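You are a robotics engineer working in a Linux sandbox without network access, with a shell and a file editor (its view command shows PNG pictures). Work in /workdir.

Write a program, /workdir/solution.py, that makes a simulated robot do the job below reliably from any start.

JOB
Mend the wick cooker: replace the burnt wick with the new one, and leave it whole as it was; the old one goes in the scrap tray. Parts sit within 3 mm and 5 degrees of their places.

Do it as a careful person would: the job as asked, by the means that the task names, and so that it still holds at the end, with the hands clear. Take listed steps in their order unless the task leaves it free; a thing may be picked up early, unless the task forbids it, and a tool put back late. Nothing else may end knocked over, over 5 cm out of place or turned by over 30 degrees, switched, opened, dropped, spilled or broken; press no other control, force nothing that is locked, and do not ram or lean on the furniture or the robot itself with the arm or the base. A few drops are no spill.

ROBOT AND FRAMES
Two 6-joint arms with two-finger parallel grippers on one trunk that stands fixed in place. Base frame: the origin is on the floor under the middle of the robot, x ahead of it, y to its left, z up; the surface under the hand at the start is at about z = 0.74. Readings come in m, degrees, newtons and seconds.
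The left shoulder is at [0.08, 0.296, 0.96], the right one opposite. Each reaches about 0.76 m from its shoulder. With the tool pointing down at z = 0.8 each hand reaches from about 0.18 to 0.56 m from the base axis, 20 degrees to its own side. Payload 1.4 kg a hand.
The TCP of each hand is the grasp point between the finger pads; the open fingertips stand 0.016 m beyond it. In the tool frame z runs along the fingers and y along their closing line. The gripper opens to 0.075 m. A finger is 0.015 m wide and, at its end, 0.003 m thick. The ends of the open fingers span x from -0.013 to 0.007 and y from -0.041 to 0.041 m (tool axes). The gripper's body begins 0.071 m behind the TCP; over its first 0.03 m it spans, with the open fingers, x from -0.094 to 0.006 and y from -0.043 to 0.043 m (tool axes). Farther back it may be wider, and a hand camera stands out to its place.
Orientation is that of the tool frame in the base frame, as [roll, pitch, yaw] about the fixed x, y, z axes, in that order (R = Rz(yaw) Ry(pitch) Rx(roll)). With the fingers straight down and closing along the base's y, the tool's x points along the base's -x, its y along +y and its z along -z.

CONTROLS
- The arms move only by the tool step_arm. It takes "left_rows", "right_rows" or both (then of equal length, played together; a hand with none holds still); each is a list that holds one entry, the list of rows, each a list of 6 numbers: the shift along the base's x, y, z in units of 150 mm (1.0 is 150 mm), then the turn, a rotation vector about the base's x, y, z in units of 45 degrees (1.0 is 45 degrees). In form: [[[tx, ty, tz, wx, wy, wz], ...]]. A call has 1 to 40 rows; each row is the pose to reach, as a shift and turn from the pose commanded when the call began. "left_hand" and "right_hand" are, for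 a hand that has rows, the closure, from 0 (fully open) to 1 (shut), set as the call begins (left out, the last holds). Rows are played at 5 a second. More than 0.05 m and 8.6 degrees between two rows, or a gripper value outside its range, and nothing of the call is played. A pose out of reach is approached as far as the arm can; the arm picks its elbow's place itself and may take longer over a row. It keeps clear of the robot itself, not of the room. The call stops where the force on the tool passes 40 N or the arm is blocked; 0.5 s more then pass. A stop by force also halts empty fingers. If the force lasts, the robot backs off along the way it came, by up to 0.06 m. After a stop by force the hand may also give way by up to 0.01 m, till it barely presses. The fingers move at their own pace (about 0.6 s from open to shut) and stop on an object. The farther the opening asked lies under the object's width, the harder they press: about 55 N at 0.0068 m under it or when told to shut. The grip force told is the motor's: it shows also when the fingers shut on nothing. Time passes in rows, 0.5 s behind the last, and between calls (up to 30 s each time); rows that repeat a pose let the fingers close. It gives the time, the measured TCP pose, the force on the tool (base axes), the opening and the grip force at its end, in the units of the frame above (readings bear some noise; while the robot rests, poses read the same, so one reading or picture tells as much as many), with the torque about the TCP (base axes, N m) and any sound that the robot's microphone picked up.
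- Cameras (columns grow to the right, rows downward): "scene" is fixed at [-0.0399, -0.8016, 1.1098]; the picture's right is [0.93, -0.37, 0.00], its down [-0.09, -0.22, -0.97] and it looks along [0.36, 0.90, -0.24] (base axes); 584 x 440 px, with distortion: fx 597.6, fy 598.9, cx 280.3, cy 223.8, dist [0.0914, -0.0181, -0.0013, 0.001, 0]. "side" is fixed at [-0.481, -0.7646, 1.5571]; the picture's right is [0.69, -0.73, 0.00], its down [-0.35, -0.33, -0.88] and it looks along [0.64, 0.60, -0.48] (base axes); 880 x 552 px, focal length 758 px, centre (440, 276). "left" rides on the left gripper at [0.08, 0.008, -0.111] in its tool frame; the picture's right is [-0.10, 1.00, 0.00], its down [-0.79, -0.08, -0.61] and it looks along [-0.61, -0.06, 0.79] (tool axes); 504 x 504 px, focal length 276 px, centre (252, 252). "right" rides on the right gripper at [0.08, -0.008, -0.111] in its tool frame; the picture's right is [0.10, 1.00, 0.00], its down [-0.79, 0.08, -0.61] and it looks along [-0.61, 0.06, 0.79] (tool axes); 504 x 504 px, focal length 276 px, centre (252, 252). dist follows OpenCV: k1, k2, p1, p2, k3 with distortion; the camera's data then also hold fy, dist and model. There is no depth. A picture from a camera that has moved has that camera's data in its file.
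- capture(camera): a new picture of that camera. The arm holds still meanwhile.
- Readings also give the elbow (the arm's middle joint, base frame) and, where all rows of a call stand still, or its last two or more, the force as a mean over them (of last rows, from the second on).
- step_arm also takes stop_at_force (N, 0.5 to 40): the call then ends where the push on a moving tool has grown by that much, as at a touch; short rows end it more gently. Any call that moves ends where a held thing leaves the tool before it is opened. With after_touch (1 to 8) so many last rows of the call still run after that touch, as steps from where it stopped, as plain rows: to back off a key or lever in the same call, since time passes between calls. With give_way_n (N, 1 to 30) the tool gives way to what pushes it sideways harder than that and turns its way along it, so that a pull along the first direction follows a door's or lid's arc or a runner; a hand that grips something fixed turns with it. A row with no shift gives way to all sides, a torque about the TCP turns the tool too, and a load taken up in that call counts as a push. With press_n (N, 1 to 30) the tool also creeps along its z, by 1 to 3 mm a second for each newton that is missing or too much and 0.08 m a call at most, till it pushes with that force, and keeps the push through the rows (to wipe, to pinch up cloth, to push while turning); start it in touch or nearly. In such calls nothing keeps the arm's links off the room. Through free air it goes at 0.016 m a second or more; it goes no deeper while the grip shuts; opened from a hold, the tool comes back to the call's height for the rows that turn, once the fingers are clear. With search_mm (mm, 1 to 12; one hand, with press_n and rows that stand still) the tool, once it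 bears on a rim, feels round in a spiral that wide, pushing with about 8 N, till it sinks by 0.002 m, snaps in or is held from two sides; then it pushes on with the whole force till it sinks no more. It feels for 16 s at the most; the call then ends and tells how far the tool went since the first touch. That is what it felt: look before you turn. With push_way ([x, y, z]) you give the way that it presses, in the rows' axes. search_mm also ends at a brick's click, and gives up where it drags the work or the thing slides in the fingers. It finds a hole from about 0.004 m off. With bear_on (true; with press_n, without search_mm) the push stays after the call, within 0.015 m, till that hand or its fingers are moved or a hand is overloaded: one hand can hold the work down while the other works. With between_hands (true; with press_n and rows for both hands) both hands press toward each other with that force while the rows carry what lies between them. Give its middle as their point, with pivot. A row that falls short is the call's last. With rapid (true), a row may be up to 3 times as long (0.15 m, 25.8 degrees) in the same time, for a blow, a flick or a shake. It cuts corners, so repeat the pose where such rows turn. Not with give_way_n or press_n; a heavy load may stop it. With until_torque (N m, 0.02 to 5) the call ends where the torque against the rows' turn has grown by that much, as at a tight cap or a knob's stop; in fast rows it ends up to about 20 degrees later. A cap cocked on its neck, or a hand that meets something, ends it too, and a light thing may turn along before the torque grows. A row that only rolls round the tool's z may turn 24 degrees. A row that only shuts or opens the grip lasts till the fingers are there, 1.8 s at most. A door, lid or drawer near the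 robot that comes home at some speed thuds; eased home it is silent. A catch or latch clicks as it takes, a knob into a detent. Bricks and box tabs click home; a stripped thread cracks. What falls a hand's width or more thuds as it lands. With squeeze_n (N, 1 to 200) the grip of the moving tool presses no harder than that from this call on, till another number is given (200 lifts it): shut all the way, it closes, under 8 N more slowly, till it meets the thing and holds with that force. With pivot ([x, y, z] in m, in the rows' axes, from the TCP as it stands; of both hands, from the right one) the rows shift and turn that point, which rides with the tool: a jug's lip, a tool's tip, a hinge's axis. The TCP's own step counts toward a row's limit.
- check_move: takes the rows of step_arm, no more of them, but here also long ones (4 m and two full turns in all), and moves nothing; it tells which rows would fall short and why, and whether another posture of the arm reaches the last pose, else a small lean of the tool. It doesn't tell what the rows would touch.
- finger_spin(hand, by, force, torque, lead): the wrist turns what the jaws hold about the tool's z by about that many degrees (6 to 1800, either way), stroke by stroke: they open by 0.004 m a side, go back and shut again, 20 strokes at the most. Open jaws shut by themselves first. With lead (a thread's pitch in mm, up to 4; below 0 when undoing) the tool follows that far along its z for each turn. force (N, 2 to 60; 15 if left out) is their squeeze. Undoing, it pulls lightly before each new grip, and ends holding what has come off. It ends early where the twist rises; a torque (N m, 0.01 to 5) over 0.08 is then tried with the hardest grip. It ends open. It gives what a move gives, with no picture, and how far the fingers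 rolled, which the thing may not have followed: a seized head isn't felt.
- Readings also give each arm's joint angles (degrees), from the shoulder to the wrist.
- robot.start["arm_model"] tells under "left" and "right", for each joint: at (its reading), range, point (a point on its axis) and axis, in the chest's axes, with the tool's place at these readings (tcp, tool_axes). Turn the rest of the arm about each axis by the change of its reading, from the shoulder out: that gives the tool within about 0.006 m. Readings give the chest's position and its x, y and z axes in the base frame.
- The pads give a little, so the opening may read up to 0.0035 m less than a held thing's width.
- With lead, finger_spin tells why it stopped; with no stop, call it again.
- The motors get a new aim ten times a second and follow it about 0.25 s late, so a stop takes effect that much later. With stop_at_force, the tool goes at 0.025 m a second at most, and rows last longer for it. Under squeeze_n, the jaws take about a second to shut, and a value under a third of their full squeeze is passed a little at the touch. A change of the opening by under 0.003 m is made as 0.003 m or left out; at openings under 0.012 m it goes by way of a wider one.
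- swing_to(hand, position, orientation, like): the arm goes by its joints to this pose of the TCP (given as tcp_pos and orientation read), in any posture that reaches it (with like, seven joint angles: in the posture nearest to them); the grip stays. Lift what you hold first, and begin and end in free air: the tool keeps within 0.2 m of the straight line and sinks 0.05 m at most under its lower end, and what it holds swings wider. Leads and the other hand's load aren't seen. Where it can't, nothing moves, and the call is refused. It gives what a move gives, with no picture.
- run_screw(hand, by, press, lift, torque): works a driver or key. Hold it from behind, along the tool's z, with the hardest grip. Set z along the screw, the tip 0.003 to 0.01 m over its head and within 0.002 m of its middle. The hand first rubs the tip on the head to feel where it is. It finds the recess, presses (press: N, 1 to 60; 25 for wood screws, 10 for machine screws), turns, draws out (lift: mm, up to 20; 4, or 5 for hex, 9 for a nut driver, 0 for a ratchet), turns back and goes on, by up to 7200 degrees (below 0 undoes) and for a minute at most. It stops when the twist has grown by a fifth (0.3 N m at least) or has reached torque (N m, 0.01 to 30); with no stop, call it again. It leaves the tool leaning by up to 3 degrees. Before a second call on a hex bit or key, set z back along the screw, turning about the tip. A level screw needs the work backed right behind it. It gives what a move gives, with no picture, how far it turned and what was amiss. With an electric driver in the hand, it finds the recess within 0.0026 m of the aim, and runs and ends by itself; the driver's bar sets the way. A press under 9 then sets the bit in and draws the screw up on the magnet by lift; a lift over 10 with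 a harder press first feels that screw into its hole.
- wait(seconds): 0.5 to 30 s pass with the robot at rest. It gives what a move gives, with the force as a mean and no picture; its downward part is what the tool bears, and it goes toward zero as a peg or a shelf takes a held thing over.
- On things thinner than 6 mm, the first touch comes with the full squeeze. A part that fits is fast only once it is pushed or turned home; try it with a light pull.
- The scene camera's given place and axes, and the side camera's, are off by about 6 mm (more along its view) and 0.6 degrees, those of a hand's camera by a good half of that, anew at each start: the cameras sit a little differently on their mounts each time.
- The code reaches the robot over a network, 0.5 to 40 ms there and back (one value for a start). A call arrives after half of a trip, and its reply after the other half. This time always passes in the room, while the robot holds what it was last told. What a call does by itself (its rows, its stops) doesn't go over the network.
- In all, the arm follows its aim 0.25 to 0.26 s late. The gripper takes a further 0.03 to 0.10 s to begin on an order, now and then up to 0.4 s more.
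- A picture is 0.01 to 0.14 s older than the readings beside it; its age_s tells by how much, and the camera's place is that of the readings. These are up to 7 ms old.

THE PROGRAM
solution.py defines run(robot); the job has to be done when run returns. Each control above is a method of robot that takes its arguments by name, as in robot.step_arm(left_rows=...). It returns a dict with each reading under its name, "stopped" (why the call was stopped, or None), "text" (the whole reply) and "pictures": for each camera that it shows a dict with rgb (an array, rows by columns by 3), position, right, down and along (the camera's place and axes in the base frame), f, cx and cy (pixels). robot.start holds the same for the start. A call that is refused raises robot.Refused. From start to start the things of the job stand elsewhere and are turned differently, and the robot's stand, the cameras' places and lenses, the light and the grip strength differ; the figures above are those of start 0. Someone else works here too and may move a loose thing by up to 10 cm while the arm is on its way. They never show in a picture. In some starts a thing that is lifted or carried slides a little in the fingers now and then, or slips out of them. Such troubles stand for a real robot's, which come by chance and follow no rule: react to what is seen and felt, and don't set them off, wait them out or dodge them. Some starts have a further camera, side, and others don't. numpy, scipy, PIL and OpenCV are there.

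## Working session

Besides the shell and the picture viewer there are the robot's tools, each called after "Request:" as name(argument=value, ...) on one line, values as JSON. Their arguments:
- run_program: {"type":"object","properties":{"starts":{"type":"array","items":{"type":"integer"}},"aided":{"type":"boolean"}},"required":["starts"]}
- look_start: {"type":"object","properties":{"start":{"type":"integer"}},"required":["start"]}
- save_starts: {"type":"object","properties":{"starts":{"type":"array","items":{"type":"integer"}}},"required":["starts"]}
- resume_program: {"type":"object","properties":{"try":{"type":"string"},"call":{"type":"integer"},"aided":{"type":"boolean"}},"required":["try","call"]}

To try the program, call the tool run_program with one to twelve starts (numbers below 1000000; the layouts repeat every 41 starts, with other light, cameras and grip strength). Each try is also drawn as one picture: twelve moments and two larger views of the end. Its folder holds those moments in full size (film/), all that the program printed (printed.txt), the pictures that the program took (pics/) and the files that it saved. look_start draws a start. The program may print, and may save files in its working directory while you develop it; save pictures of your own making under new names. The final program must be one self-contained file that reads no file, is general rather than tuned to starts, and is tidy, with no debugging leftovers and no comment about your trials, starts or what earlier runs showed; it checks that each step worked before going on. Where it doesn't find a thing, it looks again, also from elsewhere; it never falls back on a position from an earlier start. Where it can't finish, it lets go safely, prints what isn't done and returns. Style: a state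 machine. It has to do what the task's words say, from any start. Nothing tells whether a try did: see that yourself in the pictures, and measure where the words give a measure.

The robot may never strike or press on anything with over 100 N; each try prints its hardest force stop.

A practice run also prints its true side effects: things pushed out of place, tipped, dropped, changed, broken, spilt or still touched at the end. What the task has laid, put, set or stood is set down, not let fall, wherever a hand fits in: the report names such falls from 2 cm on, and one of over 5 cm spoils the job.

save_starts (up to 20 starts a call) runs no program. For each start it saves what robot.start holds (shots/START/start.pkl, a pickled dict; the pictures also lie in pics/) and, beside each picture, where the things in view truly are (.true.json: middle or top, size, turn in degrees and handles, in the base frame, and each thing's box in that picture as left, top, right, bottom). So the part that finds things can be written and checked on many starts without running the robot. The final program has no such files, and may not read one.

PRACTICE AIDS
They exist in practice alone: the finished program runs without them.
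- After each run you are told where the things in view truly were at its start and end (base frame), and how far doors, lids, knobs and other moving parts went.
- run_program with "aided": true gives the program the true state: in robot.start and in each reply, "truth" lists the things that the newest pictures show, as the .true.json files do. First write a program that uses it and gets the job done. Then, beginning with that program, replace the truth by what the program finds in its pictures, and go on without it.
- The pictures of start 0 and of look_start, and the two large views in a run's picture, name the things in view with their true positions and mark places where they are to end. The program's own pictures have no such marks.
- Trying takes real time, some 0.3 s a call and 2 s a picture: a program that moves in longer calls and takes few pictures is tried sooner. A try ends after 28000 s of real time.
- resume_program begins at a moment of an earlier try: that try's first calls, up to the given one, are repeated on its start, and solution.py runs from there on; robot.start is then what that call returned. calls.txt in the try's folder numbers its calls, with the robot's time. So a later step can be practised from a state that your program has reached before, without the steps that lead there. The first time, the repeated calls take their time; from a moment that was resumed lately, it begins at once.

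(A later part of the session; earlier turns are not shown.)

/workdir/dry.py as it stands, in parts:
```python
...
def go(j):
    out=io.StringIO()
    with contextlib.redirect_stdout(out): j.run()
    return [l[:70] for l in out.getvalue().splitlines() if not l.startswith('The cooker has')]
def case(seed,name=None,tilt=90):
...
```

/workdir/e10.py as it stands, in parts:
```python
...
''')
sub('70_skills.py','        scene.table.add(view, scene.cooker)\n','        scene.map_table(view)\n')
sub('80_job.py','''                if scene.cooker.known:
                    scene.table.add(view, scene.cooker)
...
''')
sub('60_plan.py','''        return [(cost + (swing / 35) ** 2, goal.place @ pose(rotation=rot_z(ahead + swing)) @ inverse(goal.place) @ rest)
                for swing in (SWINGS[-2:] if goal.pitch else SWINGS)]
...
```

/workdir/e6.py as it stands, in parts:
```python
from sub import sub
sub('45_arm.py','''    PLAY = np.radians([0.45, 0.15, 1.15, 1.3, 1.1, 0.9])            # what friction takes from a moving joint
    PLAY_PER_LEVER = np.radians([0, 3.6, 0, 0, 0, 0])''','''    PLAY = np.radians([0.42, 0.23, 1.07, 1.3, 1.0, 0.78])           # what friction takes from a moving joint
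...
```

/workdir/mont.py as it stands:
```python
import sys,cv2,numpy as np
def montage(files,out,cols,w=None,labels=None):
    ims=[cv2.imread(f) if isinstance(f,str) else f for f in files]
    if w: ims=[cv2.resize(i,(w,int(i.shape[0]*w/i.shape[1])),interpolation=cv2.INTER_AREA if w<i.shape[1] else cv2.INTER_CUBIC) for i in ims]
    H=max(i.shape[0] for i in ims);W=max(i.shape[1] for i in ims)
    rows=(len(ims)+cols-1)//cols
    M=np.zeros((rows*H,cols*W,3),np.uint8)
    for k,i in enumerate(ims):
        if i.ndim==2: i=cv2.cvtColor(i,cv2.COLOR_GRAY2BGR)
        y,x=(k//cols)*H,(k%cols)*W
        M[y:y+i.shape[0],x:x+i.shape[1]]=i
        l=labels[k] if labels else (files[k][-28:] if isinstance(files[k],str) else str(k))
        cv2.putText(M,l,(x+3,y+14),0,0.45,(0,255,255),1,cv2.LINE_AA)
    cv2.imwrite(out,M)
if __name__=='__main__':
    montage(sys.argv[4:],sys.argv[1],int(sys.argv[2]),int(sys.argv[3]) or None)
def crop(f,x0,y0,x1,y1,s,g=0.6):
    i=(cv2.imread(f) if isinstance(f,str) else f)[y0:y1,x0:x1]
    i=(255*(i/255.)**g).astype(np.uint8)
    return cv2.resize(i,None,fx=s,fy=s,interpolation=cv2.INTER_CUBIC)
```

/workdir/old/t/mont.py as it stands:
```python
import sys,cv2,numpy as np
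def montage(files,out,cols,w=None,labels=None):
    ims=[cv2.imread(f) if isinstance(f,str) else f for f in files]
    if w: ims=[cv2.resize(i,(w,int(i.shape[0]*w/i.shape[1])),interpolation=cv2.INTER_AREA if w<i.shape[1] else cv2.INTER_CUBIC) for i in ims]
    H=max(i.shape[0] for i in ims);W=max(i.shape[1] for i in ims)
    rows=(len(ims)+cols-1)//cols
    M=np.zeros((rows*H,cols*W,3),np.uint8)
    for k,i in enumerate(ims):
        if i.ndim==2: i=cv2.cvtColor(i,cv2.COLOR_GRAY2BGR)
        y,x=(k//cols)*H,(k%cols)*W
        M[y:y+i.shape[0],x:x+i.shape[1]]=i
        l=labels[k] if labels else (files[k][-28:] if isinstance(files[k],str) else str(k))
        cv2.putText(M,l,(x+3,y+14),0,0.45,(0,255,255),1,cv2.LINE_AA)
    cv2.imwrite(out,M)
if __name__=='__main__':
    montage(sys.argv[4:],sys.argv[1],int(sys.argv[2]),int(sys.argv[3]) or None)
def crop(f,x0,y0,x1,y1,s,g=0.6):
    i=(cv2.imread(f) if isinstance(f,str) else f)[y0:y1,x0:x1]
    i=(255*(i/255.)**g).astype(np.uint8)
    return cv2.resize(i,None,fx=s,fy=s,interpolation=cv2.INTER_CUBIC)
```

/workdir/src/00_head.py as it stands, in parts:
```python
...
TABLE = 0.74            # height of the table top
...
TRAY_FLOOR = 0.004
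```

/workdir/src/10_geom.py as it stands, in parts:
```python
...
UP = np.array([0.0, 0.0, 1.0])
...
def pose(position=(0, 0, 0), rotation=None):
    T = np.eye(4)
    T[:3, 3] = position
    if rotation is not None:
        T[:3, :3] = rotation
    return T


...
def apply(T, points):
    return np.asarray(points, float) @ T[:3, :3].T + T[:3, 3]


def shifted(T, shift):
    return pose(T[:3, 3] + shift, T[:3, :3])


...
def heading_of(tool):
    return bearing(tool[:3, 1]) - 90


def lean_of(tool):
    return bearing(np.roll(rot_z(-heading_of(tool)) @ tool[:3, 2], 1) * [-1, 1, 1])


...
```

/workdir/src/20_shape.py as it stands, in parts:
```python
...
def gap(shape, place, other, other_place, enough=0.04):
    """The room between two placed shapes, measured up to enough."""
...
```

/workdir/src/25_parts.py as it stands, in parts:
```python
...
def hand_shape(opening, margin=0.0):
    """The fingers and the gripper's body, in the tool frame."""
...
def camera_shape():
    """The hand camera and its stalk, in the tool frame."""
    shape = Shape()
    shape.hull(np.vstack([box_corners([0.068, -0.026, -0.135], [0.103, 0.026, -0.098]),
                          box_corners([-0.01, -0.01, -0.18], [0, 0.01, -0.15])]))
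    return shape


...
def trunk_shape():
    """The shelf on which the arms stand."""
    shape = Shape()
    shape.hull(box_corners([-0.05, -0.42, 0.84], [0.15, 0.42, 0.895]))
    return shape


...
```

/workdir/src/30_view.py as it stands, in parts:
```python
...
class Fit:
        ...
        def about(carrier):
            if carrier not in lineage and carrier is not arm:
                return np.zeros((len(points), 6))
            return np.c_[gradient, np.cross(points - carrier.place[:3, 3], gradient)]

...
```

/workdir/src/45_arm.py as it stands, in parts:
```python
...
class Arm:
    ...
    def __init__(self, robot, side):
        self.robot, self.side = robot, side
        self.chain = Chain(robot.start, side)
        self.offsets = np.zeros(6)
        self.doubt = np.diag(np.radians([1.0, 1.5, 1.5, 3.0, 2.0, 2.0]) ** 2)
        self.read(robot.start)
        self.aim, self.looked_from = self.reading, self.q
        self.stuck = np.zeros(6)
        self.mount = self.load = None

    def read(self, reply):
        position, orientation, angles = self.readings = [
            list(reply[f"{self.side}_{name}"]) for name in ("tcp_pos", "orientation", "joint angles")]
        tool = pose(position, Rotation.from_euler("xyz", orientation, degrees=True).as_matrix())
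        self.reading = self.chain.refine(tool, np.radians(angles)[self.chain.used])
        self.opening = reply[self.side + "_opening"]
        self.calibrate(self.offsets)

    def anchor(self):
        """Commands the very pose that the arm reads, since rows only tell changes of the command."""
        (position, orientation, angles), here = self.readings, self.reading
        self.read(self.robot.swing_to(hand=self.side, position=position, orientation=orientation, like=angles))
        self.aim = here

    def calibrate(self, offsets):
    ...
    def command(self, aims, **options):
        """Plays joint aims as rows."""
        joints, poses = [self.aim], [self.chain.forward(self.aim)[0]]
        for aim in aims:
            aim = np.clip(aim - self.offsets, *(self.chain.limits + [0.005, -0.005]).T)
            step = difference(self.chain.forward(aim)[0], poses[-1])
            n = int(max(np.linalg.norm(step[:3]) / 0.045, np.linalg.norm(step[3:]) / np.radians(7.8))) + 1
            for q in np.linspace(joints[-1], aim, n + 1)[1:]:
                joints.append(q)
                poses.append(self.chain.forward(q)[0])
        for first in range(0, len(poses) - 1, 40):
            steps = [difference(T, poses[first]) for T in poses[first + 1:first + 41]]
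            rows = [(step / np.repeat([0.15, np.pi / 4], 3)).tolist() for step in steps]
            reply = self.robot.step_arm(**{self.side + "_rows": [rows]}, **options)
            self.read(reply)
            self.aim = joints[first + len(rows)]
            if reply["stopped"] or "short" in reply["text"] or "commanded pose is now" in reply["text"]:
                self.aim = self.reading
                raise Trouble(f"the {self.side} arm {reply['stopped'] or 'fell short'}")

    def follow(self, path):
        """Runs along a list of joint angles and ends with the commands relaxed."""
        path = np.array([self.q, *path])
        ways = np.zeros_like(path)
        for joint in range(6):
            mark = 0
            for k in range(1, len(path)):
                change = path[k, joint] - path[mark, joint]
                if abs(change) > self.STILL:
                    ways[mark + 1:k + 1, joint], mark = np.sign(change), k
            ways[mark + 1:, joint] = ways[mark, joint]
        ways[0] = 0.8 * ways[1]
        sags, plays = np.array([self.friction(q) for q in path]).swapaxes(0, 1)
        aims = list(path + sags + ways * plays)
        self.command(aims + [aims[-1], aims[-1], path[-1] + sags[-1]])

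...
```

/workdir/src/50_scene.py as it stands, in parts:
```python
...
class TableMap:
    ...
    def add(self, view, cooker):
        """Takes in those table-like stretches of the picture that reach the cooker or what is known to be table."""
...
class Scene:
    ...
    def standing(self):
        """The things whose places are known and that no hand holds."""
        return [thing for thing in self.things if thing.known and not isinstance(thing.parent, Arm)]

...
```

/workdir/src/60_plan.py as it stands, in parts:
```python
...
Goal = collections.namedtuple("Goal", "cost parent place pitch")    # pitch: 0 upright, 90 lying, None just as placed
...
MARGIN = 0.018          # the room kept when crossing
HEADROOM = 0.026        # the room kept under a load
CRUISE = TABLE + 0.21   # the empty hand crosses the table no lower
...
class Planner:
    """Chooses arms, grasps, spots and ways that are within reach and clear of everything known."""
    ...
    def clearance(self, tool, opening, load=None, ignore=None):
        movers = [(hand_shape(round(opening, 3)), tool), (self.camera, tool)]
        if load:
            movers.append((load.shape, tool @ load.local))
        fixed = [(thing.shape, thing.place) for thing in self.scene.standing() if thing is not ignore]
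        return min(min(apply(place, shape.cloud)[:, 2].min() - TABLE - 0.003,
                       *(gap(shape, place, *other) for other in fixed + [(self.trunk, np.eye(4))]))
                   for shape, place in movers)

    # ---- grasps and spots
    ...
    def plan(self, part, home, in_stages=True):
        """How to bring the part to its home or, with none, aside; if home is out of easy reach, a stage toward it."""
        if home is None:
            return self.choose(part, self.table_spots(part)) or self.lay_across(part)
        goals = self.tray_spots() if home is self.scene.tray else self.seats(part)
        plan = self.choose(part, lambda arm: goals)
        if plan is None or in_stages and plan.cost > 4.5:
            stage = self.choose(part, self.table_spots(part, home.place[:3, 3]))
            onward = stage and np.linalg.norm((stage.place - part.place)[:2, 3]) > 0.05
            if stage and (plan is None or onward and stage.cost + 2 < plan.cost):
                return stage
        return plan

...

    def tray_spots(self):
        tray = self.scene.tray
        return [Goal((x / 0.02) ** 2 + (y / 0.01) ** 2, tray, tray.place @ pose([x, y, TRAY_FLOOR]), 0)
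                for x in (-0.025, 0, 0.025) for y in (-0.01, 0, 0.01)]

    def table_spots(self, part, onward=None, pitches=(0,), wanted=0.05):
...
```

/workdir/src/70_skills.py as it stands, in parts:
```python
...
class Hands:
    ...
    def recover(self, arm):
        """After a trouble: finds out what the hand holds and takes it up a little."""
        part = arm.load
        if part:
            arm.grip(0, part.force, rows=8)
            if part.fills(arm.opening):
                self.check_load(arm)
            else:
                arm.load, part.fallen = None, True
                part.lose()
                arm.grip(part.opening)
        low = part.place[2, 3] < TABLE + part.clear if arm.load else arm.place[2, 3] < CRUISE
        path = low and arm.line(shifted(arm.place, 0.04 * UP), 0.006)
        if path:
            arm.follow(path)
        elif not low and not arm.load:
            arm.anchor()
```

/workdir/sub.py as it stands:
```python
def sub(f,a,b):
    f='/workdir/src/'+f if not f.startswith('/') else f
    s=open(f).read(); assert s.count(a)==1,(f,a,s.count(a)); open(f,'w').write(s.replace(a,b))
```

Request:
run_program(starts=[319,320,321,322,323,324,325,326,327,328])

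```text
start 319: the program ran to its end; ended at 539 s after 294 calls; force stops 0; side effects: none; picture: runs/026_start319/film.png
truly, at the start (base frame, m): wick cooker middle [0.369, 0.151, 0.816], turned -113.0 degrees; new wick middle [0.514, -0.206, 0.765], turned -84.0 degrees; burner chimney middle [0.375, 0.149, 0.844], turned -113.0 degrees; pan support middle [0.376, 0.148, 0.897], turned -113.0 degrees; burnt wick middle [0.375, 0.149, 0.82], turned -113.0 degrees; stove scrap top [0.25, -0.18, 0.744], turned -90.0 degrees; scrap tray middle [0.25, -0.18, 0.754], turned -90.0 degrees
truly, at the end (base frame, m): wick cooker middle [0.369, 0.151, 0.816], turned -113.0 degrees; new wick middle [0.376, 0.149, 0.82], turned -45.0 degrees; burner chimney middle [0.375, 0.149, 0.844], turned 7.0 degrees; pan support middle [0.377, 0.148, 0.897], turned -112.0 degrees; burnt wick middle [0.249, -0.18, 0.769], turned -135.0 degrees; stove scrap top [0.25, -0.18, 0.744], turned -90.0 degrees; scrap tray middle [0.25, -0.18, 0.754], turned -90.0 degrees
fit: TEST DROP chimney r93 z131
The cooker has its new wick and is whole again; the burnt wick is in the scrap tray.
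calls 294 looks 90 robot s 538.9 real s 657 cpu 54

start 320: the program ran to its end; ended at 519 s after 286 calls; force stops 0; side effects: none; picture: runs/026_start320/film.png
truly, at the start (base frame, m): wick cooker middle [0.456, 0.198, 0.816], turned -77.0 degrees; new wick middle [0.576, -0.063, 0.765], turned 178.0 degrees; burner chimney middle [0.463, 0.199, 0.844], turned -77.0 degrees; pan support middle [0.464, 0.199, 0.897], turned -77.0 degrees; burnt wick middle [0.463, 0.199, 0.82], turned -77.0 degrees; stove scrap top [0.4, -0.08, 0.744], turned -90.0 degrees; scrap tray middle [0.4, -0.08, 0.754], turned -90.0 degrees
truly, at the end (base frame, m): wick cooker middle [0.456, 0.198, 0.816], turned -77.0 degrees; new wick middle [0.464, 0.199, 0.82], turned -132.0 degrees; burner chimney middle [0.464, 0.199, 0.844], turned -77.0 degrees; pan support middle [0.464, 0.199, 0.897], turned -77.0 degrees; burnt wick middle [0.398, -0.082, 0.769], turned -108.0 degrees; stove scrap top [0.4, -0.08, 0.744], turned -90.0 degrees
fit: TEST DROP chimney r119 z81
The cooker has its new wick and is whole again; the burnt wick is in the scrap tray.
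calls 286 looks 92 robot s 518.5 real s 618 cpu 47

start 321: the program ran to its end; ended at 441 s after 209 calls; force stops 0; side effects: none; picture: runs/026_start321/film.png
truly, at the start (base frame, m): wick cooker middle [0.419, 0.101, 0.816], turned -53.0 degrees; new wick middle [0.489, -0.197, 0.765], turned -175.0 degrees; burner chimney middle [0.425, 0.106, 0.844], turned -53.0 degrees; pan support middle [0.426, 0.106, 0.897], turned -53.0 degrees; burnt wick middle [0.425, 0.106, 0.82], turned -53.0 degrees; stove scrap top [0.35, -0.23, 0.744], turned -90.0 degrees; scrap tray middle [0.35, -0.23, 0.754], turned -90.0 degrees; cooker leaflet middle [0.69, 0.053, 0.873], turned -95.0 degrees
truly, at the end (base frame, m): wick cooker middle [0.419, 0.101, 0.816], turned -53.0 degrees; new wick middle [0.426, 0.106, 0.82], turned -124.0 degrees; burner chimney middle [0.31, 0.022, 0.779], turned -54.0 degrees; pan support middle [0.474, 0.349, 0.757], turned -18.0 degrees; burnt wick middle [0.348, -0.228, 0.769], turned -88.0 degrees; stove scrap top [0.35, -0.23, 0.744], turned -90.0 degrees; scrap tray middle [0.35, -0.23, 0.754], turned -90.0 degrees
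fit: TEST DROP chimney r105 z101
take: the left arm fell short
take: the left arm fell short
take: the left arm fell short
take: the left arm fell short
take: the left arm fell short
take: the left arm fell short
take: the left arm fell short
take: the left arm fell short
take: the left arm fell short
take: the left arm fell short
Not done: the pan support isn't in its place; the chimney isn't in its place
calls 209 looks 57 robot s 440.8 real s 528 cpu 71

start 322: the program ran to its end; ended at 540 s after 291 calls; force stops 0; side effects: none; picture: runs/026_start322/film.png
truly, at the start (base frame, m): wick cooker middle [0.461, 0.146, 0.816], turned -131.0 degrees; new wick middle [0.458, -0.086, 0.765], turned 24.0 degrees; burner chimney middle [0.467, 0.141, 0.844], turned -131.0 degrees; pan support middle [0.467, 0.14, 0.897], turned -131.0 degrees; burnt wick middle [0.467, 0.141, 0.82], turned -131.0 degrees; stove scrap top [0.35, -0.23, 0.744], turned -90.0 degrees; scrap tray middle [0.35, -0.23, 0.754], turned -90.0 degrees
truly, at the end (base frame, m): wick cooker middle [0.461, 0.146, 0.816], turned -131.0 degrees; new wick middle [0.467, 0.141, 0.82], turned 46.0 degrees; burner chimney middle [0.468, 0.141, 0.844], turned -131.0 degrees; pan support middle [0.467, 0.14, 0.897], turned -130.0 degrees; burnt wick middle [0.346, -0.231, 0.769], turned -85.0 degrees; stove scrap top [0.35, -0.23, 0.744], turned -90.0 degrees; scrap tray middle [0.35, -0.23, 0.754], turned -90.0 degrees
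set_down: TEST DROP burnt wick r84 z115
The cooker has its new wick and is whole again; the burnt wick is in the scrap tray.
calls 291 looks 93 robot s 539.7 real s 680 cpu 53

start 323: the program ran to its end; ended at 1011 s after 420 calls; force stops 0; side effects: none; picture: runs/026_start323/film.png
truly, at the start (base frame, m): wick cooker middle [0.291, 0.105, 0.816], turned -65.0 degrees; new wick middle [0.403, -0.134, 0.765], turned -130.0 degrees; burner chimney middle [0.298, 0.108, 0.844], turned -65.0 degrees; pan support middle [0.299, 0.108, 0.897], turned -65.0 degrees; burnt wick middle [0.298, 0.108, 0.82], turned -65.0 degrees; stove scrap top [0.25, -0.13, 0.744], turned -90.0 degrees; scrap tray middle [0.25, -0.13, 0.754], turned -90.0 degrees; cooker leaflet middle [0.655, 0.082, 0.873], turned -95.0 degrees
truly, at the end (base frame, m): wick cooker middle [0.292, 0.105, 0.816], turned -65.0 degrees; new wick middle [0.299, 0.108, 0.82], turned -86.0 degrees; burner chimney middle [0.298, 0.109, 0.844], turned -65.0 degrees; pan support middle [0.299, 0.109, 0.897], turned -65.0 degrees; burnt wick middle [0.25, -0.13, 0.769], turned -73.0 degrees; stove scrap top [0.25, -0.13, 0.744], turned -90.0 degrees
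set_down: the left arm stopped in row 9 (left hand): the held thing left the tool; the commanded pose is now the measured one
set_down: TEST DROP chimney r61 z131
take: the chimney has been moved
take: the chimney isn't between the fingers
The cooker has its new wick and is whole again; the burnt wick is in the scrap tray.
calls 420 looks 125 robot s 1011.0 real s 1253 cpu 241

start 324: the program ran to its end; ended at 560 s after 325 calls; force stops 0; side effects: none; picture: runs/026_start324/film.png
truly, at the start (base frame, m): wick cooker middle [0.457, 0.141, 0.816], turned -114.0 degrees; new wick middle [0.585, -0.071, 0.765], turned 145.0 degrees; burner chimney middle [0.464, 0.138, 0.844], turned -114.0 degrees; pan support middle [0.464, 0.138, 0.897], turned -114.0 degrees; burnt wick middle [0.464, 0.138, 0.82], turned -114.0 degrees; stove scrap top [0.4, -0.18, 0.744], turned -90.0 degrees; scrap tray middle [0.4, -0.18, 0.754], turned -90.0 degrees
truly, at the end (base frame, m): wick cooker middle [0.456, 0.141, 0.816], turned -114.0 degrees; new wick middle [0.463, 0.138, 0.82], turned -151.0 degrees; burner chimney middle [0.463, 0.139, 0.844], turned -113.0 degrees; pan support middle [0.464, 0.138, 0.897], turned -113.0 degrees; burnt wick middle [0.398, -0.182, 0.769], turned -167.0 degrees; stove scrap top [0.4, -0.18, 0.744], turned -90.0 degrees; scrap tray middle [0.4, -0.18, 0.754], turned -90.0 degrees
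fit: the chimney doesn't enter its seat
fit: TEST DROP pan support r164 z178
The cooker has its new wick and is whole again; the burnt wick is in the scrap tray.
calls 325 looks 92 robot s 560.4 real s 661 cpu 42

start 325: the program ran to its end; ended at 483 s after 247 calls; force stops 0; side effects: none; picture: runs/026_start325/film.png
truly, at the start (base frame, m): wick cooker middle [0.319, 0.188, 0.816], turned -133.0 degrees; new wick middle [0.45, -0.008, 0.765], turned -115.0 degrees; burner chimney middle [0.324, 0.183, 0.844], turned -133.0 degrees; pan support middle [0.325, 0.183, 0.897], turned -133.0 degrees; burnt wick middle [0.324, 0.183, 0.82], turned -133.0 degrees; stove scrap top [0.25, -0.08, 0.744], turned -90.0 degrees; scrap tray middle [0.25, -0.08, 0.754], turned -90.0 degrees; cooker leaflet middle [0.637, 0.077, 0.873], turned -89.0 degrees
truly, at the end (base frame, m): wick cooker middle [0.318, 0.188, 0.816], turned -133.0 degrees; new wick middle [0.323, 0.183, 0.82], turned -89.0 degrees; burner chimney middle [0.323, 0.183, 0.844], turned -133.0 degrees; pan support middle [0.325, 0.182, 0.897], turned -133.0 degrees; burnt wick middle [0.25, -0.077, 0.769], turned -174.0 degrees; stove scrap top [0.25, -0.08, 0.744], turned -90.0 degrees
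take: the left arm stopped in row 7 (left hand): the held thing left the tool; the commanded pose is now the measured one
set_down: TEST DROP pan support r166 z178
take: the new wick isn't where it was
The cooker has its new wick and is whole again; the burnt wick is in the scrap tray.
calls 247 looks 79 robot s 483.2 real s 604 cpu 70

start 326: the program ran to its end; ended at 485 s after 246 calls; force stops 0; side effects: none; picture: runs/026_start326/film.png
truly, at the start (base frame, m): wick cooker middle [0.427, -0.023, 0.816], turned -163.0 degrees; new wick middle [0.355, -0.256, 0.765], turned -132.0 degrees; burner chimney middle [0.429, -0.03, 0.844], turned -163.0 degrees; pan support middle [0.429, -0.03, 0.897], turned -163.0 degrees; burnt wick middle [0.429, -0.03, 0.82], turned -163.0 degrees; stove scrap top [0.247, -0.368, 0.744], turned 166.0 degrees; scrap tray middle [0.247, -0.368, 0.754], turned 166.0 degrees; cooker leaflet middle [0.6, -0.352, 0.873], turned -128.0 degrees
truly, at the end (base frame, m): wick cooker middle [0.427, -0.022, 0.816], turned -163.0 degrees; new wick middle [0.43, -0.029, 0.82], turned -123.0 degrees; burner chimney middle [0.429, -0.028, 0.844], turned -163.0 degrees; pan support middle [0.43, -0.03, 0.897], turned -163.0 degrees; burnt wick middle [0.241, -0.366, 0.769], turned 100.0 degrees; stove scrap top [0.247, -0.368, 0.744], turned 166.0 degrees; scrap tray middle [0.247, -0.368, 0.754], turned 166.0 degrees; cooker leaflet middle [0.6, -0.352, 0.873], turned -128.0 degrees
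set_down: TEST DROP pan support r116 z180
The cooker has its new wick and is whole again; the burnt wick is in the scrap tray.
calls 246 looks 77 robot s 485.4 real s 603 cpu 60

start 327: the program ran to its end; ended at 481 s after 269 calls; force stops 0; side effects: none; picture: runs/026_start327/film.png
truly, at the start (base frame, m): wick cooker middle [0.419, 0.114, 0.816], turned -98.0 degrees; new wick middle [0.583, -0.104, 0.765], turned -137.0 degrees; burner chimney middle [0.426, 0.113, 0.844], turned -98.0 degrees; pan support middle [0.427, 0.113, 0.897], turned -98.0 degrees; burnt wick middle [0.426, 0.113, 0.82], turned -98.0 degrees; stove scrap top [0.35, -0.13, 0.744], turned -90.0 degrees; scrap tray middle [0.35, -0.13, 0.754], turned -90.0 degrees
truly, at the end (base frame, m): wick cooker middle [0.419, 0.114, 0.816], turned -98.0 degrees; new wick middle [0.427, 0.113, 0.82], turned -131.0 degrees; burner chimney middle [0.427, 0.113, 0.844], turned 142.0 degrees; pan support middle [0.428, 0.113, 0.897], turned -98.0 degrees; burnt wick middle [0.351, -0.128, 0.769], turned -125.0 degrees; stove scrap top [0.35, -0.13, 0.744], turned -90.0 degrees
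set_down: TEST DROP chimney r101 z105
The cooker has its new wick and is whole again; the burnt wick is in the scrap tray.
calls 269 looks 80 robot s 481.4 real s 592 cpu 46

start 328: the program ran to its end; ended at 1256 s after 776 calls; force stops 0; side effects: none; picture: runs/026_start328/film.png
truly, at the start (base frame, m): wick cooker middle [0.351, 0.197, 0.816], turned -120.0 degrees; new wick middle [0.327, 0.008, 0.765], turned -27.0 degrees; burner chimney middle [0.358, 0.193, 0.844], turned -120.0 degrees; pan support middle [0.358, 0.192, 0.897], turned -120.0 degrees; burnt wick middle [0.358, 0.193, 0.82], turned -120.0 degrees; stove scrap top [0.25, -0.13, 0.744], turned -90.0 degrees; scrap tray middle [0.25, -0.13, 0.754], turned -90.0 degrees; cooker leaflet middle [0.627, 0.169, 0.873], turned -94.0 degrees
truly, at the end (base frame, m): wick cooker middle [0.351, 0.197, 0.816], turned -120.0 degrees; new wick middle [0.357, 0.193, 0.82], turned 42.0 degrees; burner chimney middle [0.267, 0.585, 0.789], turned -44.0 degrees; pan support middle [0.415, 0.432, 0.757], turned -68.0 degrees; burnt wick middle [0.249, -0.131, 0.769], turned -171.0 degrees; stove scrap top [0.25, -0.13, 0.744], turned -90.0 degrees
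set_down: TEST DROP burnt wick r92 z95
take: the burnt wick isn't where it was
take: the burnt wick has been moved
take: the left arm fell short
take: the fingers don't get around the new wick
take: the fingers don't get around the new wick
take: the fingers don't get around the chimney
take: the fingers don't get around the chimney
take: the fingers don't get around the chimney
take: the fingers don't get around the chimney
take: the fingers don't get around the chimney
take: the fingers don't get around the chimney
take: the fingers don't get around the chimney
take: the fingers don't get around the chimney
take: the fingers don't get around the chimney
take: the fingers don't get around the chimney
take: the fingers don't get around the chimney
Not done: the pan support isn't in its place; the chimney isn't in its place
calls 776 looks 128 robot s 1256.4 real s 1324 cpu 76
```

```bash
cd /workdir && grep -n "TROUBLE\|TEXT" runs/026_start328/log.txt | cut -c1-260 | head -14; n=$(grep -n "fell short" runs/026_start328/log.txt | head -1 | cut -d: -f1); sed -n "$((n-12)),$((n+45))p" runs/026_start328/log.txt | sed -E 's/ +/ /g; s/ off \[.*//' | cut -c1-170
```

```text
135:[88 170s] !!TROUBLE TEST DROP burnt wick r92 z95
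158:[101 200s] !!TROUBLE the burnt wick isn't where it was
179:[112 234s] !!TROUBLE the burnt wick has been moved
231:[143 287s] !!TEXT None ["left hand out of reach, approached as far as the arm can: row 7 (row 7: the arm would meet the robot's body; short by 0.005 m and 0.0 degrees)"]
232:[143 287s] !!TROUBLE the left arm fell short
305:[214 415s] !!TROUBLE the fingers don't get around the new wick
328:[250 470s] !!TROUBLE the fingers don't get around the new wick
447:[417 718s] !!TROUBLE the fingers don't get around the chimney
469:[452 770s] !!TROUBLE the fingers don't get around the chimney
491:[487 822s] !!TROUBLE the fingers don't get around the chimney
513:[522 874s] !!TROUBLE the fingers don't get around the chimney
535:[557 926s] !!TROUBLE the fingers don't get around the chimney
557:[592 977s] !!TROUBLE the fingers don't get around the chimney
579:[627 1029s] !!TROUBLE the fingers don't get around the chimney
[137 277s] fit burnt wick q0.85 d[0.3 2.7 0.0 -0.0 0.0 0.0] at[228.7 31.3] -28.5
[137 277s] plan burnt wick left cost 1.7 lean 15 swing -0 to scrap tray [249.5 -132.1 744.3]
[137 277s] == pick left burnt wick 
[138 282s] follow l 12 err [-0.5 -0.1 -0.0] jerr [2.1 1.7 -2.3 2.9 3.1 3.0] run [-5.3 -33.1 42.0 -43.7 -10.7 -5.4]
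[139 283s] grip l 0.075 -> 0.075
[140 283s] LOOK 45 left [227.8 33.6 832.6]
[140 283s] fit burnt wick q0.70 d[3.7 -3.1 -0.0 -0.0 -0.0 0.0] at[232.4 28.2] -28.5
[141 285s] follow l 3 err [1.1 0.7 1.2] jerr [-1.8 -1.9 -0.9 2.5 0.7 -0.7] run [-0.5 3.1 1.0 -4.1 -0.6 -0.5]
[141 285s] settle 0.4->0.4 in 0 [-1.1 -0.7 -1.2 -0.0 0.1 -0.1]
[142 285s] LOOK 46 left [233.0 31.2 817.9]
[142 285s] fit burnt wick q0.70 d[-0.7 -0.1 0.0 -0.0 0.0 -0.0] at[231.7 28.1] -28.5
[143 287s] !!TEXT None ["left hand out of reach, approached as far as the arm can: row 7 (row 7: the arm would meet the robot's body; short by 0.005 m and 0.0 degrees)"]
[143 287s] !!TROUBLE the left arm fell short
[143 287s] == recover left
[144 290s] follow l 7 err [-1.3 1.8 -10.6] jerr [-1.7 13.5 10.8 -19.9 -3.7 -1.1] run [0.0 -5.9 -3.3 9.1 0.0 0.0]
[144 290s] == recover right
[145 291s] plan burnt wick right cost 1.7 lean 10 swing 20 to scrap tray [249.5 -132.1 744.3]
[145 291s] == pick right burnt wick 
[146 294s] follow l 5 err [-1.7 2.9 -7.6] jerr [-2.0 -8.2 26.9 -22.0 -4.0 -2.3] run [0.0 -11.2 -19.8 30.9 0.0 0.0]
[147 295s] follow l 1 err [-5.4 1.8 -10.5] jerr [3.3 -1.5 25.6 -19.3 -4.0 8.7] run [0.2 0.8 -2.7 2.2 0.4 0.2]
[148 297s] follow l 2 err [-4.7 2.0 -10.7] jerr [2.2 -1.2 25.6 -19.7 -3.9 7.3] run [-0.3 0.2 -2.6 1.9 0.4 -0.9]
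[149 299s] follow l 2 err [-4.9 1.8 -10.6] jerr [2.7 -1.2 25.5 -19.7 -4.0 7.0] run [-0.2 0.1 -2.6 2.0 0.4 -0.7]
[150 305s] follow l 25 err [-5.1 1.2 -11.0] jerr [-18.3 -10.3 35.1 -24.8 -16.4 -12.7] run [-102.8 -9.5 -10.9 21.4 5.8 19.0]
[151 312s] follow r 27 err [-0.7 0.5 -1.5] jerr [0.7 1.1 1.8 -2.4 -0.7 2.9] run [107.8 24.8 -10.6 -11.6 -3.3 -19.0]
[152 314s] follow r 4 err [-2.5 -0.5 0.2] jerr [2.7 0.4 -1.2 5.1 -0.3 1.8] run [-0.1 6.5 17.9 -24.4 0.1 -0.3]
[153 315s] grip r 0.075 -> 0.075
[154 315s] LOOK 47 right [228.8 26.2 833.2]
[154 315s] fit burnt wick q0.80 d[-0.5 2.2 0.0 0.0 0.0 -0.0] at[231.3 30.3] -28.5
[155 317s] follow r 3 err [-0.5 0.8 1.6] jerr [1.6 -0.7 -3.1 3.8 1.1 0.8] run [-0.1 1.9 1.1 -3.4 -0.1 0.0]
[155 317s] settle 0.4->0.4 in 0 [0.5 -0.8 -1.6 0.0 0.1 -0.1]
[156 317s] LOOK 48 right [230.6 29.6 818.5]
[156 317s] fit burnt wick q0.80 d[-0.1 -0.0 0.0 -0.0 0.0 -0.0] at[231.1 30.3] -28.5
[157 320s] follow r 6 err [-0.1 1.3 1.2] jerr [1.7 -0.7 -2.3 1.5 1.8 1.7] run [-0.1 4.7 3.1 -7.8 -0.2 -0.1]
[157 320s] settle 1.0->1.0 in 0 [0.1 -1.3 -1.2 -0.1 0.2 0.0]
[158 320s] LOOK 49 right [230.8 30.1 779.1]
[158 320s] fit burnt wick q0.73 d[0.1 1.3 0.0 -0.0 0.0 0.0] at[231.2 31.5] -28.5
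[159 322s] grip r 0 -> 0.0549
[160 322s] LOOK 50 right [230.9 30.7 779.0]
[160 322s] fit burnt wick q0.61 d[-0.1 -0.0 -0.0 0.2 0.2 -0.0] z0.1 tilt0.3
[161 324s] follow r 3 err [-0.2 -0.4 -1.3] jerr [0.3 3.9 -3.0 3.2 0.7 0.0] run [0.0 -1.3 -0.6 1.9 0.0 0.0]
[162 327s] follow r 6 err [-0.5 -0.3 -1.4] jerr [0.7 2.9 -0.9 0.9 0.3 -0.7] run [-0.0 -3.3 -1.5 4.5 -0.1 -0.0]
[163 327s] LOOK 51 right [230.4 30.4 812.6]
[163 327s] fit burnt wick q0.69 d[-0.0 0.0 0.1 -0.0 -0.0 0.0] z33.6 tilt0.5
[163 327s] plan burnt wick right cost 0.8 lean 10 swing 20 to scrap tray [249.5 -132.1 744.3]
[163 327s] == set_down right scrap tray 
[164 329s] follow r 1 err [-0.7 -0.5 -0.5] jerr [0.6 1.7 -1.5 3.0 0.1 0.2] run [0.0 -0.2 -0.1 0.3 0.0 0.0]
[165 335s] follow r 24 err [-0.7 0.6 -0.6] jerr [1.3 2.7 -1.3 1.0 -0.6 1.9] run [-21.1 -27.1 28.9 -2.6 -0.2 -0.0]
[166 336s] follow r 1 err [-1.8 1.1 0.1] jerr [4.0 -0.7 0.6 0.6 -0.2 2.8] run [-0.1 0.5 0.9 -1.7 0.1 -0.2]
[167 336s] LOOK 52 right [247.2 -131.9 838.5]
[167 336s] fit burnt wick q0.71 d[-0.0 -0.0 0.0 0.0 0.0 -0.0] z59.4 tilt0.1
[167 336s] fit scrap tray q0.79 d[-7.5 -0.5 0.0 -0.0 -0.0 0.9] at[242.1 -132.6] 91.0
[168 338s] follow r 1 err [0.3 1.3 -0.4] jerr [3.0 3.7 -2.9 0.0 2.5 1.7] run [0.7 -1.2 1.4 -0.2 0.6 -0.2]
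[169 341s] follow r 8 err [0.2 -0.2 1.7] jerr [0.5 -1.5 -3.4 6.9 1.6 -0.1] run [-0.3 6.7 4.7 -11.5 -0.2 -0.2]
[170 343s] follow r 5 err [-0.3 0.0 1.4] jerr [1.1 -1.5 -2.7 6.2 1.1 0.7] run [-0.1 3.3 1.6 -5.0 -0.2 0.0]
[171 345s] follow r 2 err [-0.1 -0.0 4.9] jerr [0.9 -9.1 -4.4 14.8 1.5 0.6] run [-0.1 1.0 0.5 -1.7 -0.1 -0.1]
[172 347s] follow r 3 err [-0.3 0.0 8.6] jerr [1.3 -17.6 -5.8 24.2 1.3 0.8] run [-0.1 1.8 0.7 -2.6 -0.1 -0.1]
[173 347s] LOOK 53 right [241.1 -133.6 780.0]
[173 347s] fit burnt wick q0.64 d[0.3 0.3 -0.5 -0.5 0.5 0.1] z1.3 tilt0.8
```

```bash
cd /workdir && n=$(grep -n "fell short" runs/026_start321/log.txt | head -1 | cut -d: -f1); sed -n "$((n-12)),$((n+22))p" runs/026_start321/log.txt | sed -E 's/ +/ /g; s/ off \[.*//' | cut -c1-330
```

```text
[161 326s] LOOK 52 right [237.1 -36.7 996.3]
[161 326s] fit cooker q0.64 d[6.6 2.3 -0.0 0.0 0.0 2.4] at[428.3 110.2] -52.0
[161 326s] fit chimney q0.72 at[354.3 52.9] -73.1 z38 tilt90
[161 326s] plan chimney left cost 31.0 lean 70 swing -20 to table [260.0 10.0 740.0]
[161 326s] == pick left chimney 
[162 334s] follow r 25 err [-2.5 -2.5 -1.0] jerr [-0.6 0.5 2.0 -1.5 10.3 -3.4] run [-101.5 -12.9 6.7 4.4 0.1 -2.0]
[163 341s] follow l 25 err [0.0 -1.5 -0.6] jerr [1.1 -4.0 7.4 -10.7 -0.0 3.4] run [101.2 30.1 -18.5 -0.1 -10.0 -85.0]
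[164 344s] follow l 5 err [-0.5 -1.5 -2.9] jerr [0.1 5.5 -4.6 -0.1 -3.9 -2.8] run [10.4 25.1 -7.5 3.3 25.6 10.2]
[165 345s] grip l 0.03 -> 0.0301
[166 345s] LOOK 53 left [289.3 -19.3 837.0]
[166 345s] fit chimney q0.85 d[-9.5 -0.4 -0.7 -2.1 -0.2 -2.8] at[344.8 52.5] -74.2 z38 tilt89
[167 347s] !!TEXT None ["left hand out of reach, approached as far as the arm can: row 4 (row 4: the arm would meet the robot's body; short by 0.003 m and 0.0 degrees)"]
[167 347s] !!TROUBLE the left arm fell short
[167 347s] == recover left
[168 349s] follow l 7 err [2.2 -5.5 0.9] jerr [-0.7 -14.2 13.1 -26.6 -2.2 -5.3] run [0.0 -3.2 -3.7 6.9 0.0 -0.0]
[168 349s] == recover right
[169 350s] plan chimney left cost 39.6 lean 70 swing -20 to table [260.0 10.0 740.0]
[169 350s] == pick left chimney 
[170 354s] follow l 2 err [0.4 -7.3 5.6] jerr [2.8 -20.5 12.8 -22.6 -2.3 -10.4] run [0.8 2.2 2.9 -3.5 -0.0 -0.5]
[171 355s] grip l 0.03 -> 0.0301
[172 355s] LOOK 54 left [278.4 -25.9 843.9]
[172 355s] fit chimney q0.83 d[0.7 -2.1 0.1 1.6 0.8 -0.5] at[345.5 50.4] -76.4 z38 tilt89
[173 357s] !!TEXT None ["left hand out of reach, approached as far as the arm can: row 3 (row 3: the arm would meet the robot's body; short by 0.008 m and 1.0 degrees)"]
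[173 357s] !!TROUBLE the left arm fell short
[173 357s] == recover left
[174 360s] follow l 7 err [-0.3 -0.6 -5.5] jerr [0.8 2.5 8.0 -12.3 0.2 -0.3] run [0.0 -3.0 -4.2 7.2 0.0 -0.0]
[174 360s] == recover right
[175 360s] plan chimney left cost 55.6 lean 70 swing -20 to table [260.0 10.0 740.0]
[175 360s] == pick left chimney 
[176 364s] follow l 3 err [-4.0 -2.7 -3.2] jerr [4.9 -0.4 5.0 -7.6 -6.3 -5.4] run [-0.6 5.1 -0.8 0.6 0.7 1.4]
[177 366s] grip l 0.03 -> 0.0301
[178 366s] LOOK 55 left [272.3 -19.7 837.5]
[178 366s] fit chimney q0.80 d[-0.9 0.7 -1.1 -1.0 -0.5 0.2] at[344.7 51.1] -75.1 z37 tilt89
[179 367s] !!TEXT None ["left hand out of reach, approached as far as the arm can: row 1 (row 1: the arm would meet the robot's body; short by 0.008 m and 1.0 degrees)"]
[179 367s] !!TROUBLE the left arm fell short
```

```bash
cd /workdir && cat > t36.py <<'EOF'
from lib import *
cam=camera_shape(); tr=trunk_shape(); I=np.eye(4)
def gaps(T,o): return [gap(s,T,tr,I,.08)*1e3 for s in(hand_shape(round(o,3)),cam)]
ok=[]
for d in sorted(glob.glob('runs/02[3-6]*')+glob.glob('runs/01[89]*')):
    if not glob.glob(d+'/rec.pkl'): continue
    rec=pickle.load(open(d+'/rec.pkl','rb')); seen=0
    for n,k,rep,h in rec['calls']:
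        side='right' if 'right_rows' in k else 'left' if 'left_rows' in k else None
        if not side or rep[side+'_tcp_pos'][0]>.36 or rep[side+'_tcp_pos'][2]>.95: continue
        T=pose(rep[side+'_tcp_pos'],Rotation.from_euler('xyz',rep[side+'_orientation'],degrees=True).as_matrix()); g=gaps(T,rep[side+'_opening'])
        if "robot's body" in rep['text']:
            seen+=1
            if seen<4: print('SHORT',d[5:],n,side,(T[:3,3]*1e3).round(),f'head{heading_of(T):.0f} lean{lean_of(T):.0f}',np.round(g))
        else: ok.append((min(g),d[5:],n,(T[:3,3]*1e3).round(),round(heading_of(T)),round(lean_of(T)),np.round(g)))
done=set()
for o in sorted(ok,key=lambda o:o[0]):
    if o[1] not in done and len(done)<10: done.add(o[1]); print('ok',*o[1:])
EOF
python3 t36.py
```

```text
SHORT 026_start321 167 left [271. -34. 823.] head-148 lean-17 [ 4. 80.]
SHORT 026_start321 173 left [264. -49. 832.] head-152 lean-14 [-2. 80.]
SHORT 026_start321 179 left [261. -42. 834.] head-151 lean-15 [-3. 80.]
SHORT 026_start328 143 left [236.  24. 789.] head-79 lean16 [14. 29.]
ok 026_start321 177 [261. -42. 834.] -151 -15 [-3. 80.]
ok 026_start328 120 [220. 109. 778.] -50 -18 [19. -1.]
ok 026_start325 116 [239. -88. 790.] -63 23 [18.  1.]
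ok 026_start323 280 [ 235. -145.  793.] -66 25 [17.  5.]
ok 019_start282 117 [ 236. -144.  792.] -67 25 [17.  5.]
ok 024_start301 92 [ 237. -247.  798.] -69 31 [14.  6.]
ok 018_start261 141 [273. 100. 784.] 54 24 [33. 10.]
ok 024_start299 236 [271.  41. 842.] -48 21 [46. 12.]
ok 026_start319 90 [ 245. -185.  814.] -68 23 [26. 13.]
ok 019_start291 184 [244.  56. 829.] -71 21 [18. 21.]
```

```bash
cd /workdir && cat > t37.py <<'EOF'
from dry import *
rows=[]; op2=Planner.plan; I=np.eye(4)
def plan(pl,part,home,**k):
    p=op2(pl,part,home,**k)
    if p:
        P=part.place if part.parent is not p.arm else p.place; T=P@p.grasp
        g=[min(gap(s,shifted(T,z*UP),pl.trunk,I,.08) for z in(0,.02,.04,.06))*1e3 for s in(hand_shape(part.opening),pl.camera)]
        rows.append((round(g[0]),round(g[1]),S,part.name[:3]+('<' if part.parent is not p.arm else '>')+p.arm.side[0],round(p.cost,1)))
    return p
Planner.plan=plan
n=[]
for S in range(41):
    j,_=case(S); k=len(rows); go(j); assert all(map(j.scene.is_home,j.scene.parts)),S; n.append(len(rows)-k)
print(sorted(rows)[:12]); print(sorted(rows,key=lambda r:r[1])[:6]); print(collections.Counter(n))
EOF
python3 t37.py
cat > e11.py <<'EOF'
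from sub import sub
sub('45_arm.py','''        self.aim, self.looked_from = self.reading, self.q
''','''        self.aim, self.adrift = self.reading, True
        self.looked_from = self.q
''')
sub('45_arm.py','''        """Commands the very pose that the arm reads, since rows only tell changes of the command."""
        (position, orientation, angles), here = self.readings, self.reading
        self.read(self.robot.swing_to(hand=self.side, position=position, orientation=orientation, like=angles))
        self.aim = here
''','''        """Commands the very pose that the arm reads. Rows only change the command, which is unknown after a stop."""
        (position, orientation, angles), here = self.readings, self.reading
        with contextlib.suppress(self.robot.Refused):
            self.read(self.robot.swing_to(hand=self.side, position=position, orientation=orientation, like=angles))
            self.aim, self.adrift = here, False
''')
sub('45_arm.py','''                self.aim = self.reading
''','''                self.aim, self.adrift = self.reading, True
''')
sub('45_arm.py','''        path = np.array([self.q, *path])
''','''        if self.adrift:
            self.anchor()
        path = np.array([self.q, *path])
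''')
sub('70_skills.py','''        elif not low and not arm.load:
            arm.anchor()
''','')
sub('80_job.py','''            arm.anchor()
''','')
sub('60_plan.py','''HEADROOM = ''','''KEEP_OUT = 0.008        # the robot keeps a hand that much farther from itself
HEADROOM = ''')
sub('60_plan.py','''        movers = [(hand_shape(round(opening, 3)), tool), (self.camera, tool)]
        if load:
            movers.append((load.shape, tool @ load.local))
        fixed = [(thing.shape, thing.place) for thing in self.scene.standing() if thing is not ignore]
        return min(min(apply(place, shape.cloud)[:, 2].min() - TABLE - 0.003,
                       *(gap(shape, place, *other) for other in fixed + [(self.trunk, np.eye(4))]))
                   for shape, place in movers)
''','''        """The least room between the hand, its camera and its load, and all that stands about."""
        movers = [(hand_shape(round(opening, 3)), tool, KEEP_OUT), (self.camera, tool, 0.0)]
        if load:
            movers.append((load.shape, tool @ load.local, 0.0))
        fixed = [(thing.shape, thing.place) for thing in self.scene.standing() if thing is not ignore]
        return min(min(apply(place, shape.cloud)[:, 2].min() - TABLE - 0.003,
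                       gap(shape, place, self.trunk, np.eye(4)) - keep_out,
                       *(gap(shape, place, *other) for other in fixed))
                   for shape, place, keep_out in movers)
''')
sub('60_plan.py','self.tray_spots() if','self.tray_spots(part) if')
sub('60_plan.py','''    def tray_spots(self):
        tray = self.scene.tray
        return [Goal((x / 0.02) ** 2 + (y / 0.01) ** 2, tray, tray.place @ pose([x, y, TRAY_FLOOR]), 0)
                for x in (-0.025, 0, 0.025) for y in (-0.01, 0, 0.01)]
''','''    def tray_spots(self, part):
        """Places near the middle of the tray."""
        tray, goals = self.scene.tray, []
        for x, y in itertools.product((-0.025, 0, 0.025), (-0.01, 0, 0.01)):
            place = tray.place @ pose([x, y, TRAY_FLOOR])
            failures = sum(np.linalg.norm(place[:3, 3] - spot) < 0.015 for spot in part.failed_spots)
            goals.append(Goal((x / 0.02) ** 2 + (y / 0.01) ** 2 + 4 * failures, tray, place, 0))
        return goals
''')
EOF
python3 e11.py; python3 t37.py
```

```text
[(17, 20, 14, 'bur>l', np.float64(0.3)), (22, 16, 0, 'bur>l', np.float64(0.0)), (22, 16, 36, 'bur>l', np.float64(0.0)), (22, 20, 32, 'bur>l', np.float64(0.0)), (25, 40, 39, 'bur>r', np.float64(2.9)), (30, 53, 38, 'bur>l', np.float64(0.3)), (38, 23, 39, 'pan<r', np.float64(0.3)), (38, 23, 39, 'pan>r', np.float64(1.9)), (46, 13, 4, 'chi<l', np.float64(0.2)), (46, 13, 4, 'chi>l', np.float64(1.6)), (48, 33, 20, 'bur>l', np.float64(0.0)), (50, 47, 12, 'bur>l', np.float64(0.5))]
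[(46, 13, 4, 'chi>l', np.float64(1.6)), (46, 13, 4, 'chi<l', np.float64(0.2)), (22, 16, 0, 'bur>l', np.float64(0.0)), (22, 16, 36, 'bur>l', np.float64(0.0)), (80, 19, 20, 'chi>l', np.float64(2.3)), (80, 19, 20, 'chi<l', np.float64(0.0))]
Counter({12: 32, 14: 9})
[(22, 20, 32, 'bur>l', np.float64(0.2)), (25, 40, 39, 'bur>r', np.float64(2.9)), (30, 53, 38, 'bur>l', np.float64(0.3)), (33, 61, 0, 'bur>l', np.float64(0.3)), (33, 61, 36, 'bur>l', np.float64(0.3)), (38, 23, 39, 'pan<r', np.float64(0.3)), (38, 23, 39, 'pan>r', np.float64(1.9)), (38, 74, 14, 'bur>l', np.float64(0.8)), (46, 13, 4, 'chi<l', np.float64(0.2)), (46, 13, 4, 'chi>l', np.float64(1.6)), (48, 33, 20, 'bur>l', np.float64(0.0)), (50, 47, 12, 'bur>l', np.float64(0.5))]
[(46, 13, 4, 'chi>l', np.float64(1.6)), (46, 13, 4, 'chi<l', np.float64(0.2)), (80, 19, 20, 'chi>l', np.float64(2.3)), (80, 19, 20, 'chi<l', np.float64(0.0)), (22, 20, 32, 'bur>l', np.float64(0.2)), (38, 23, 39, 'pan>r', np.float64(1.9))]
Counter({12: 32, 14: 9})
```

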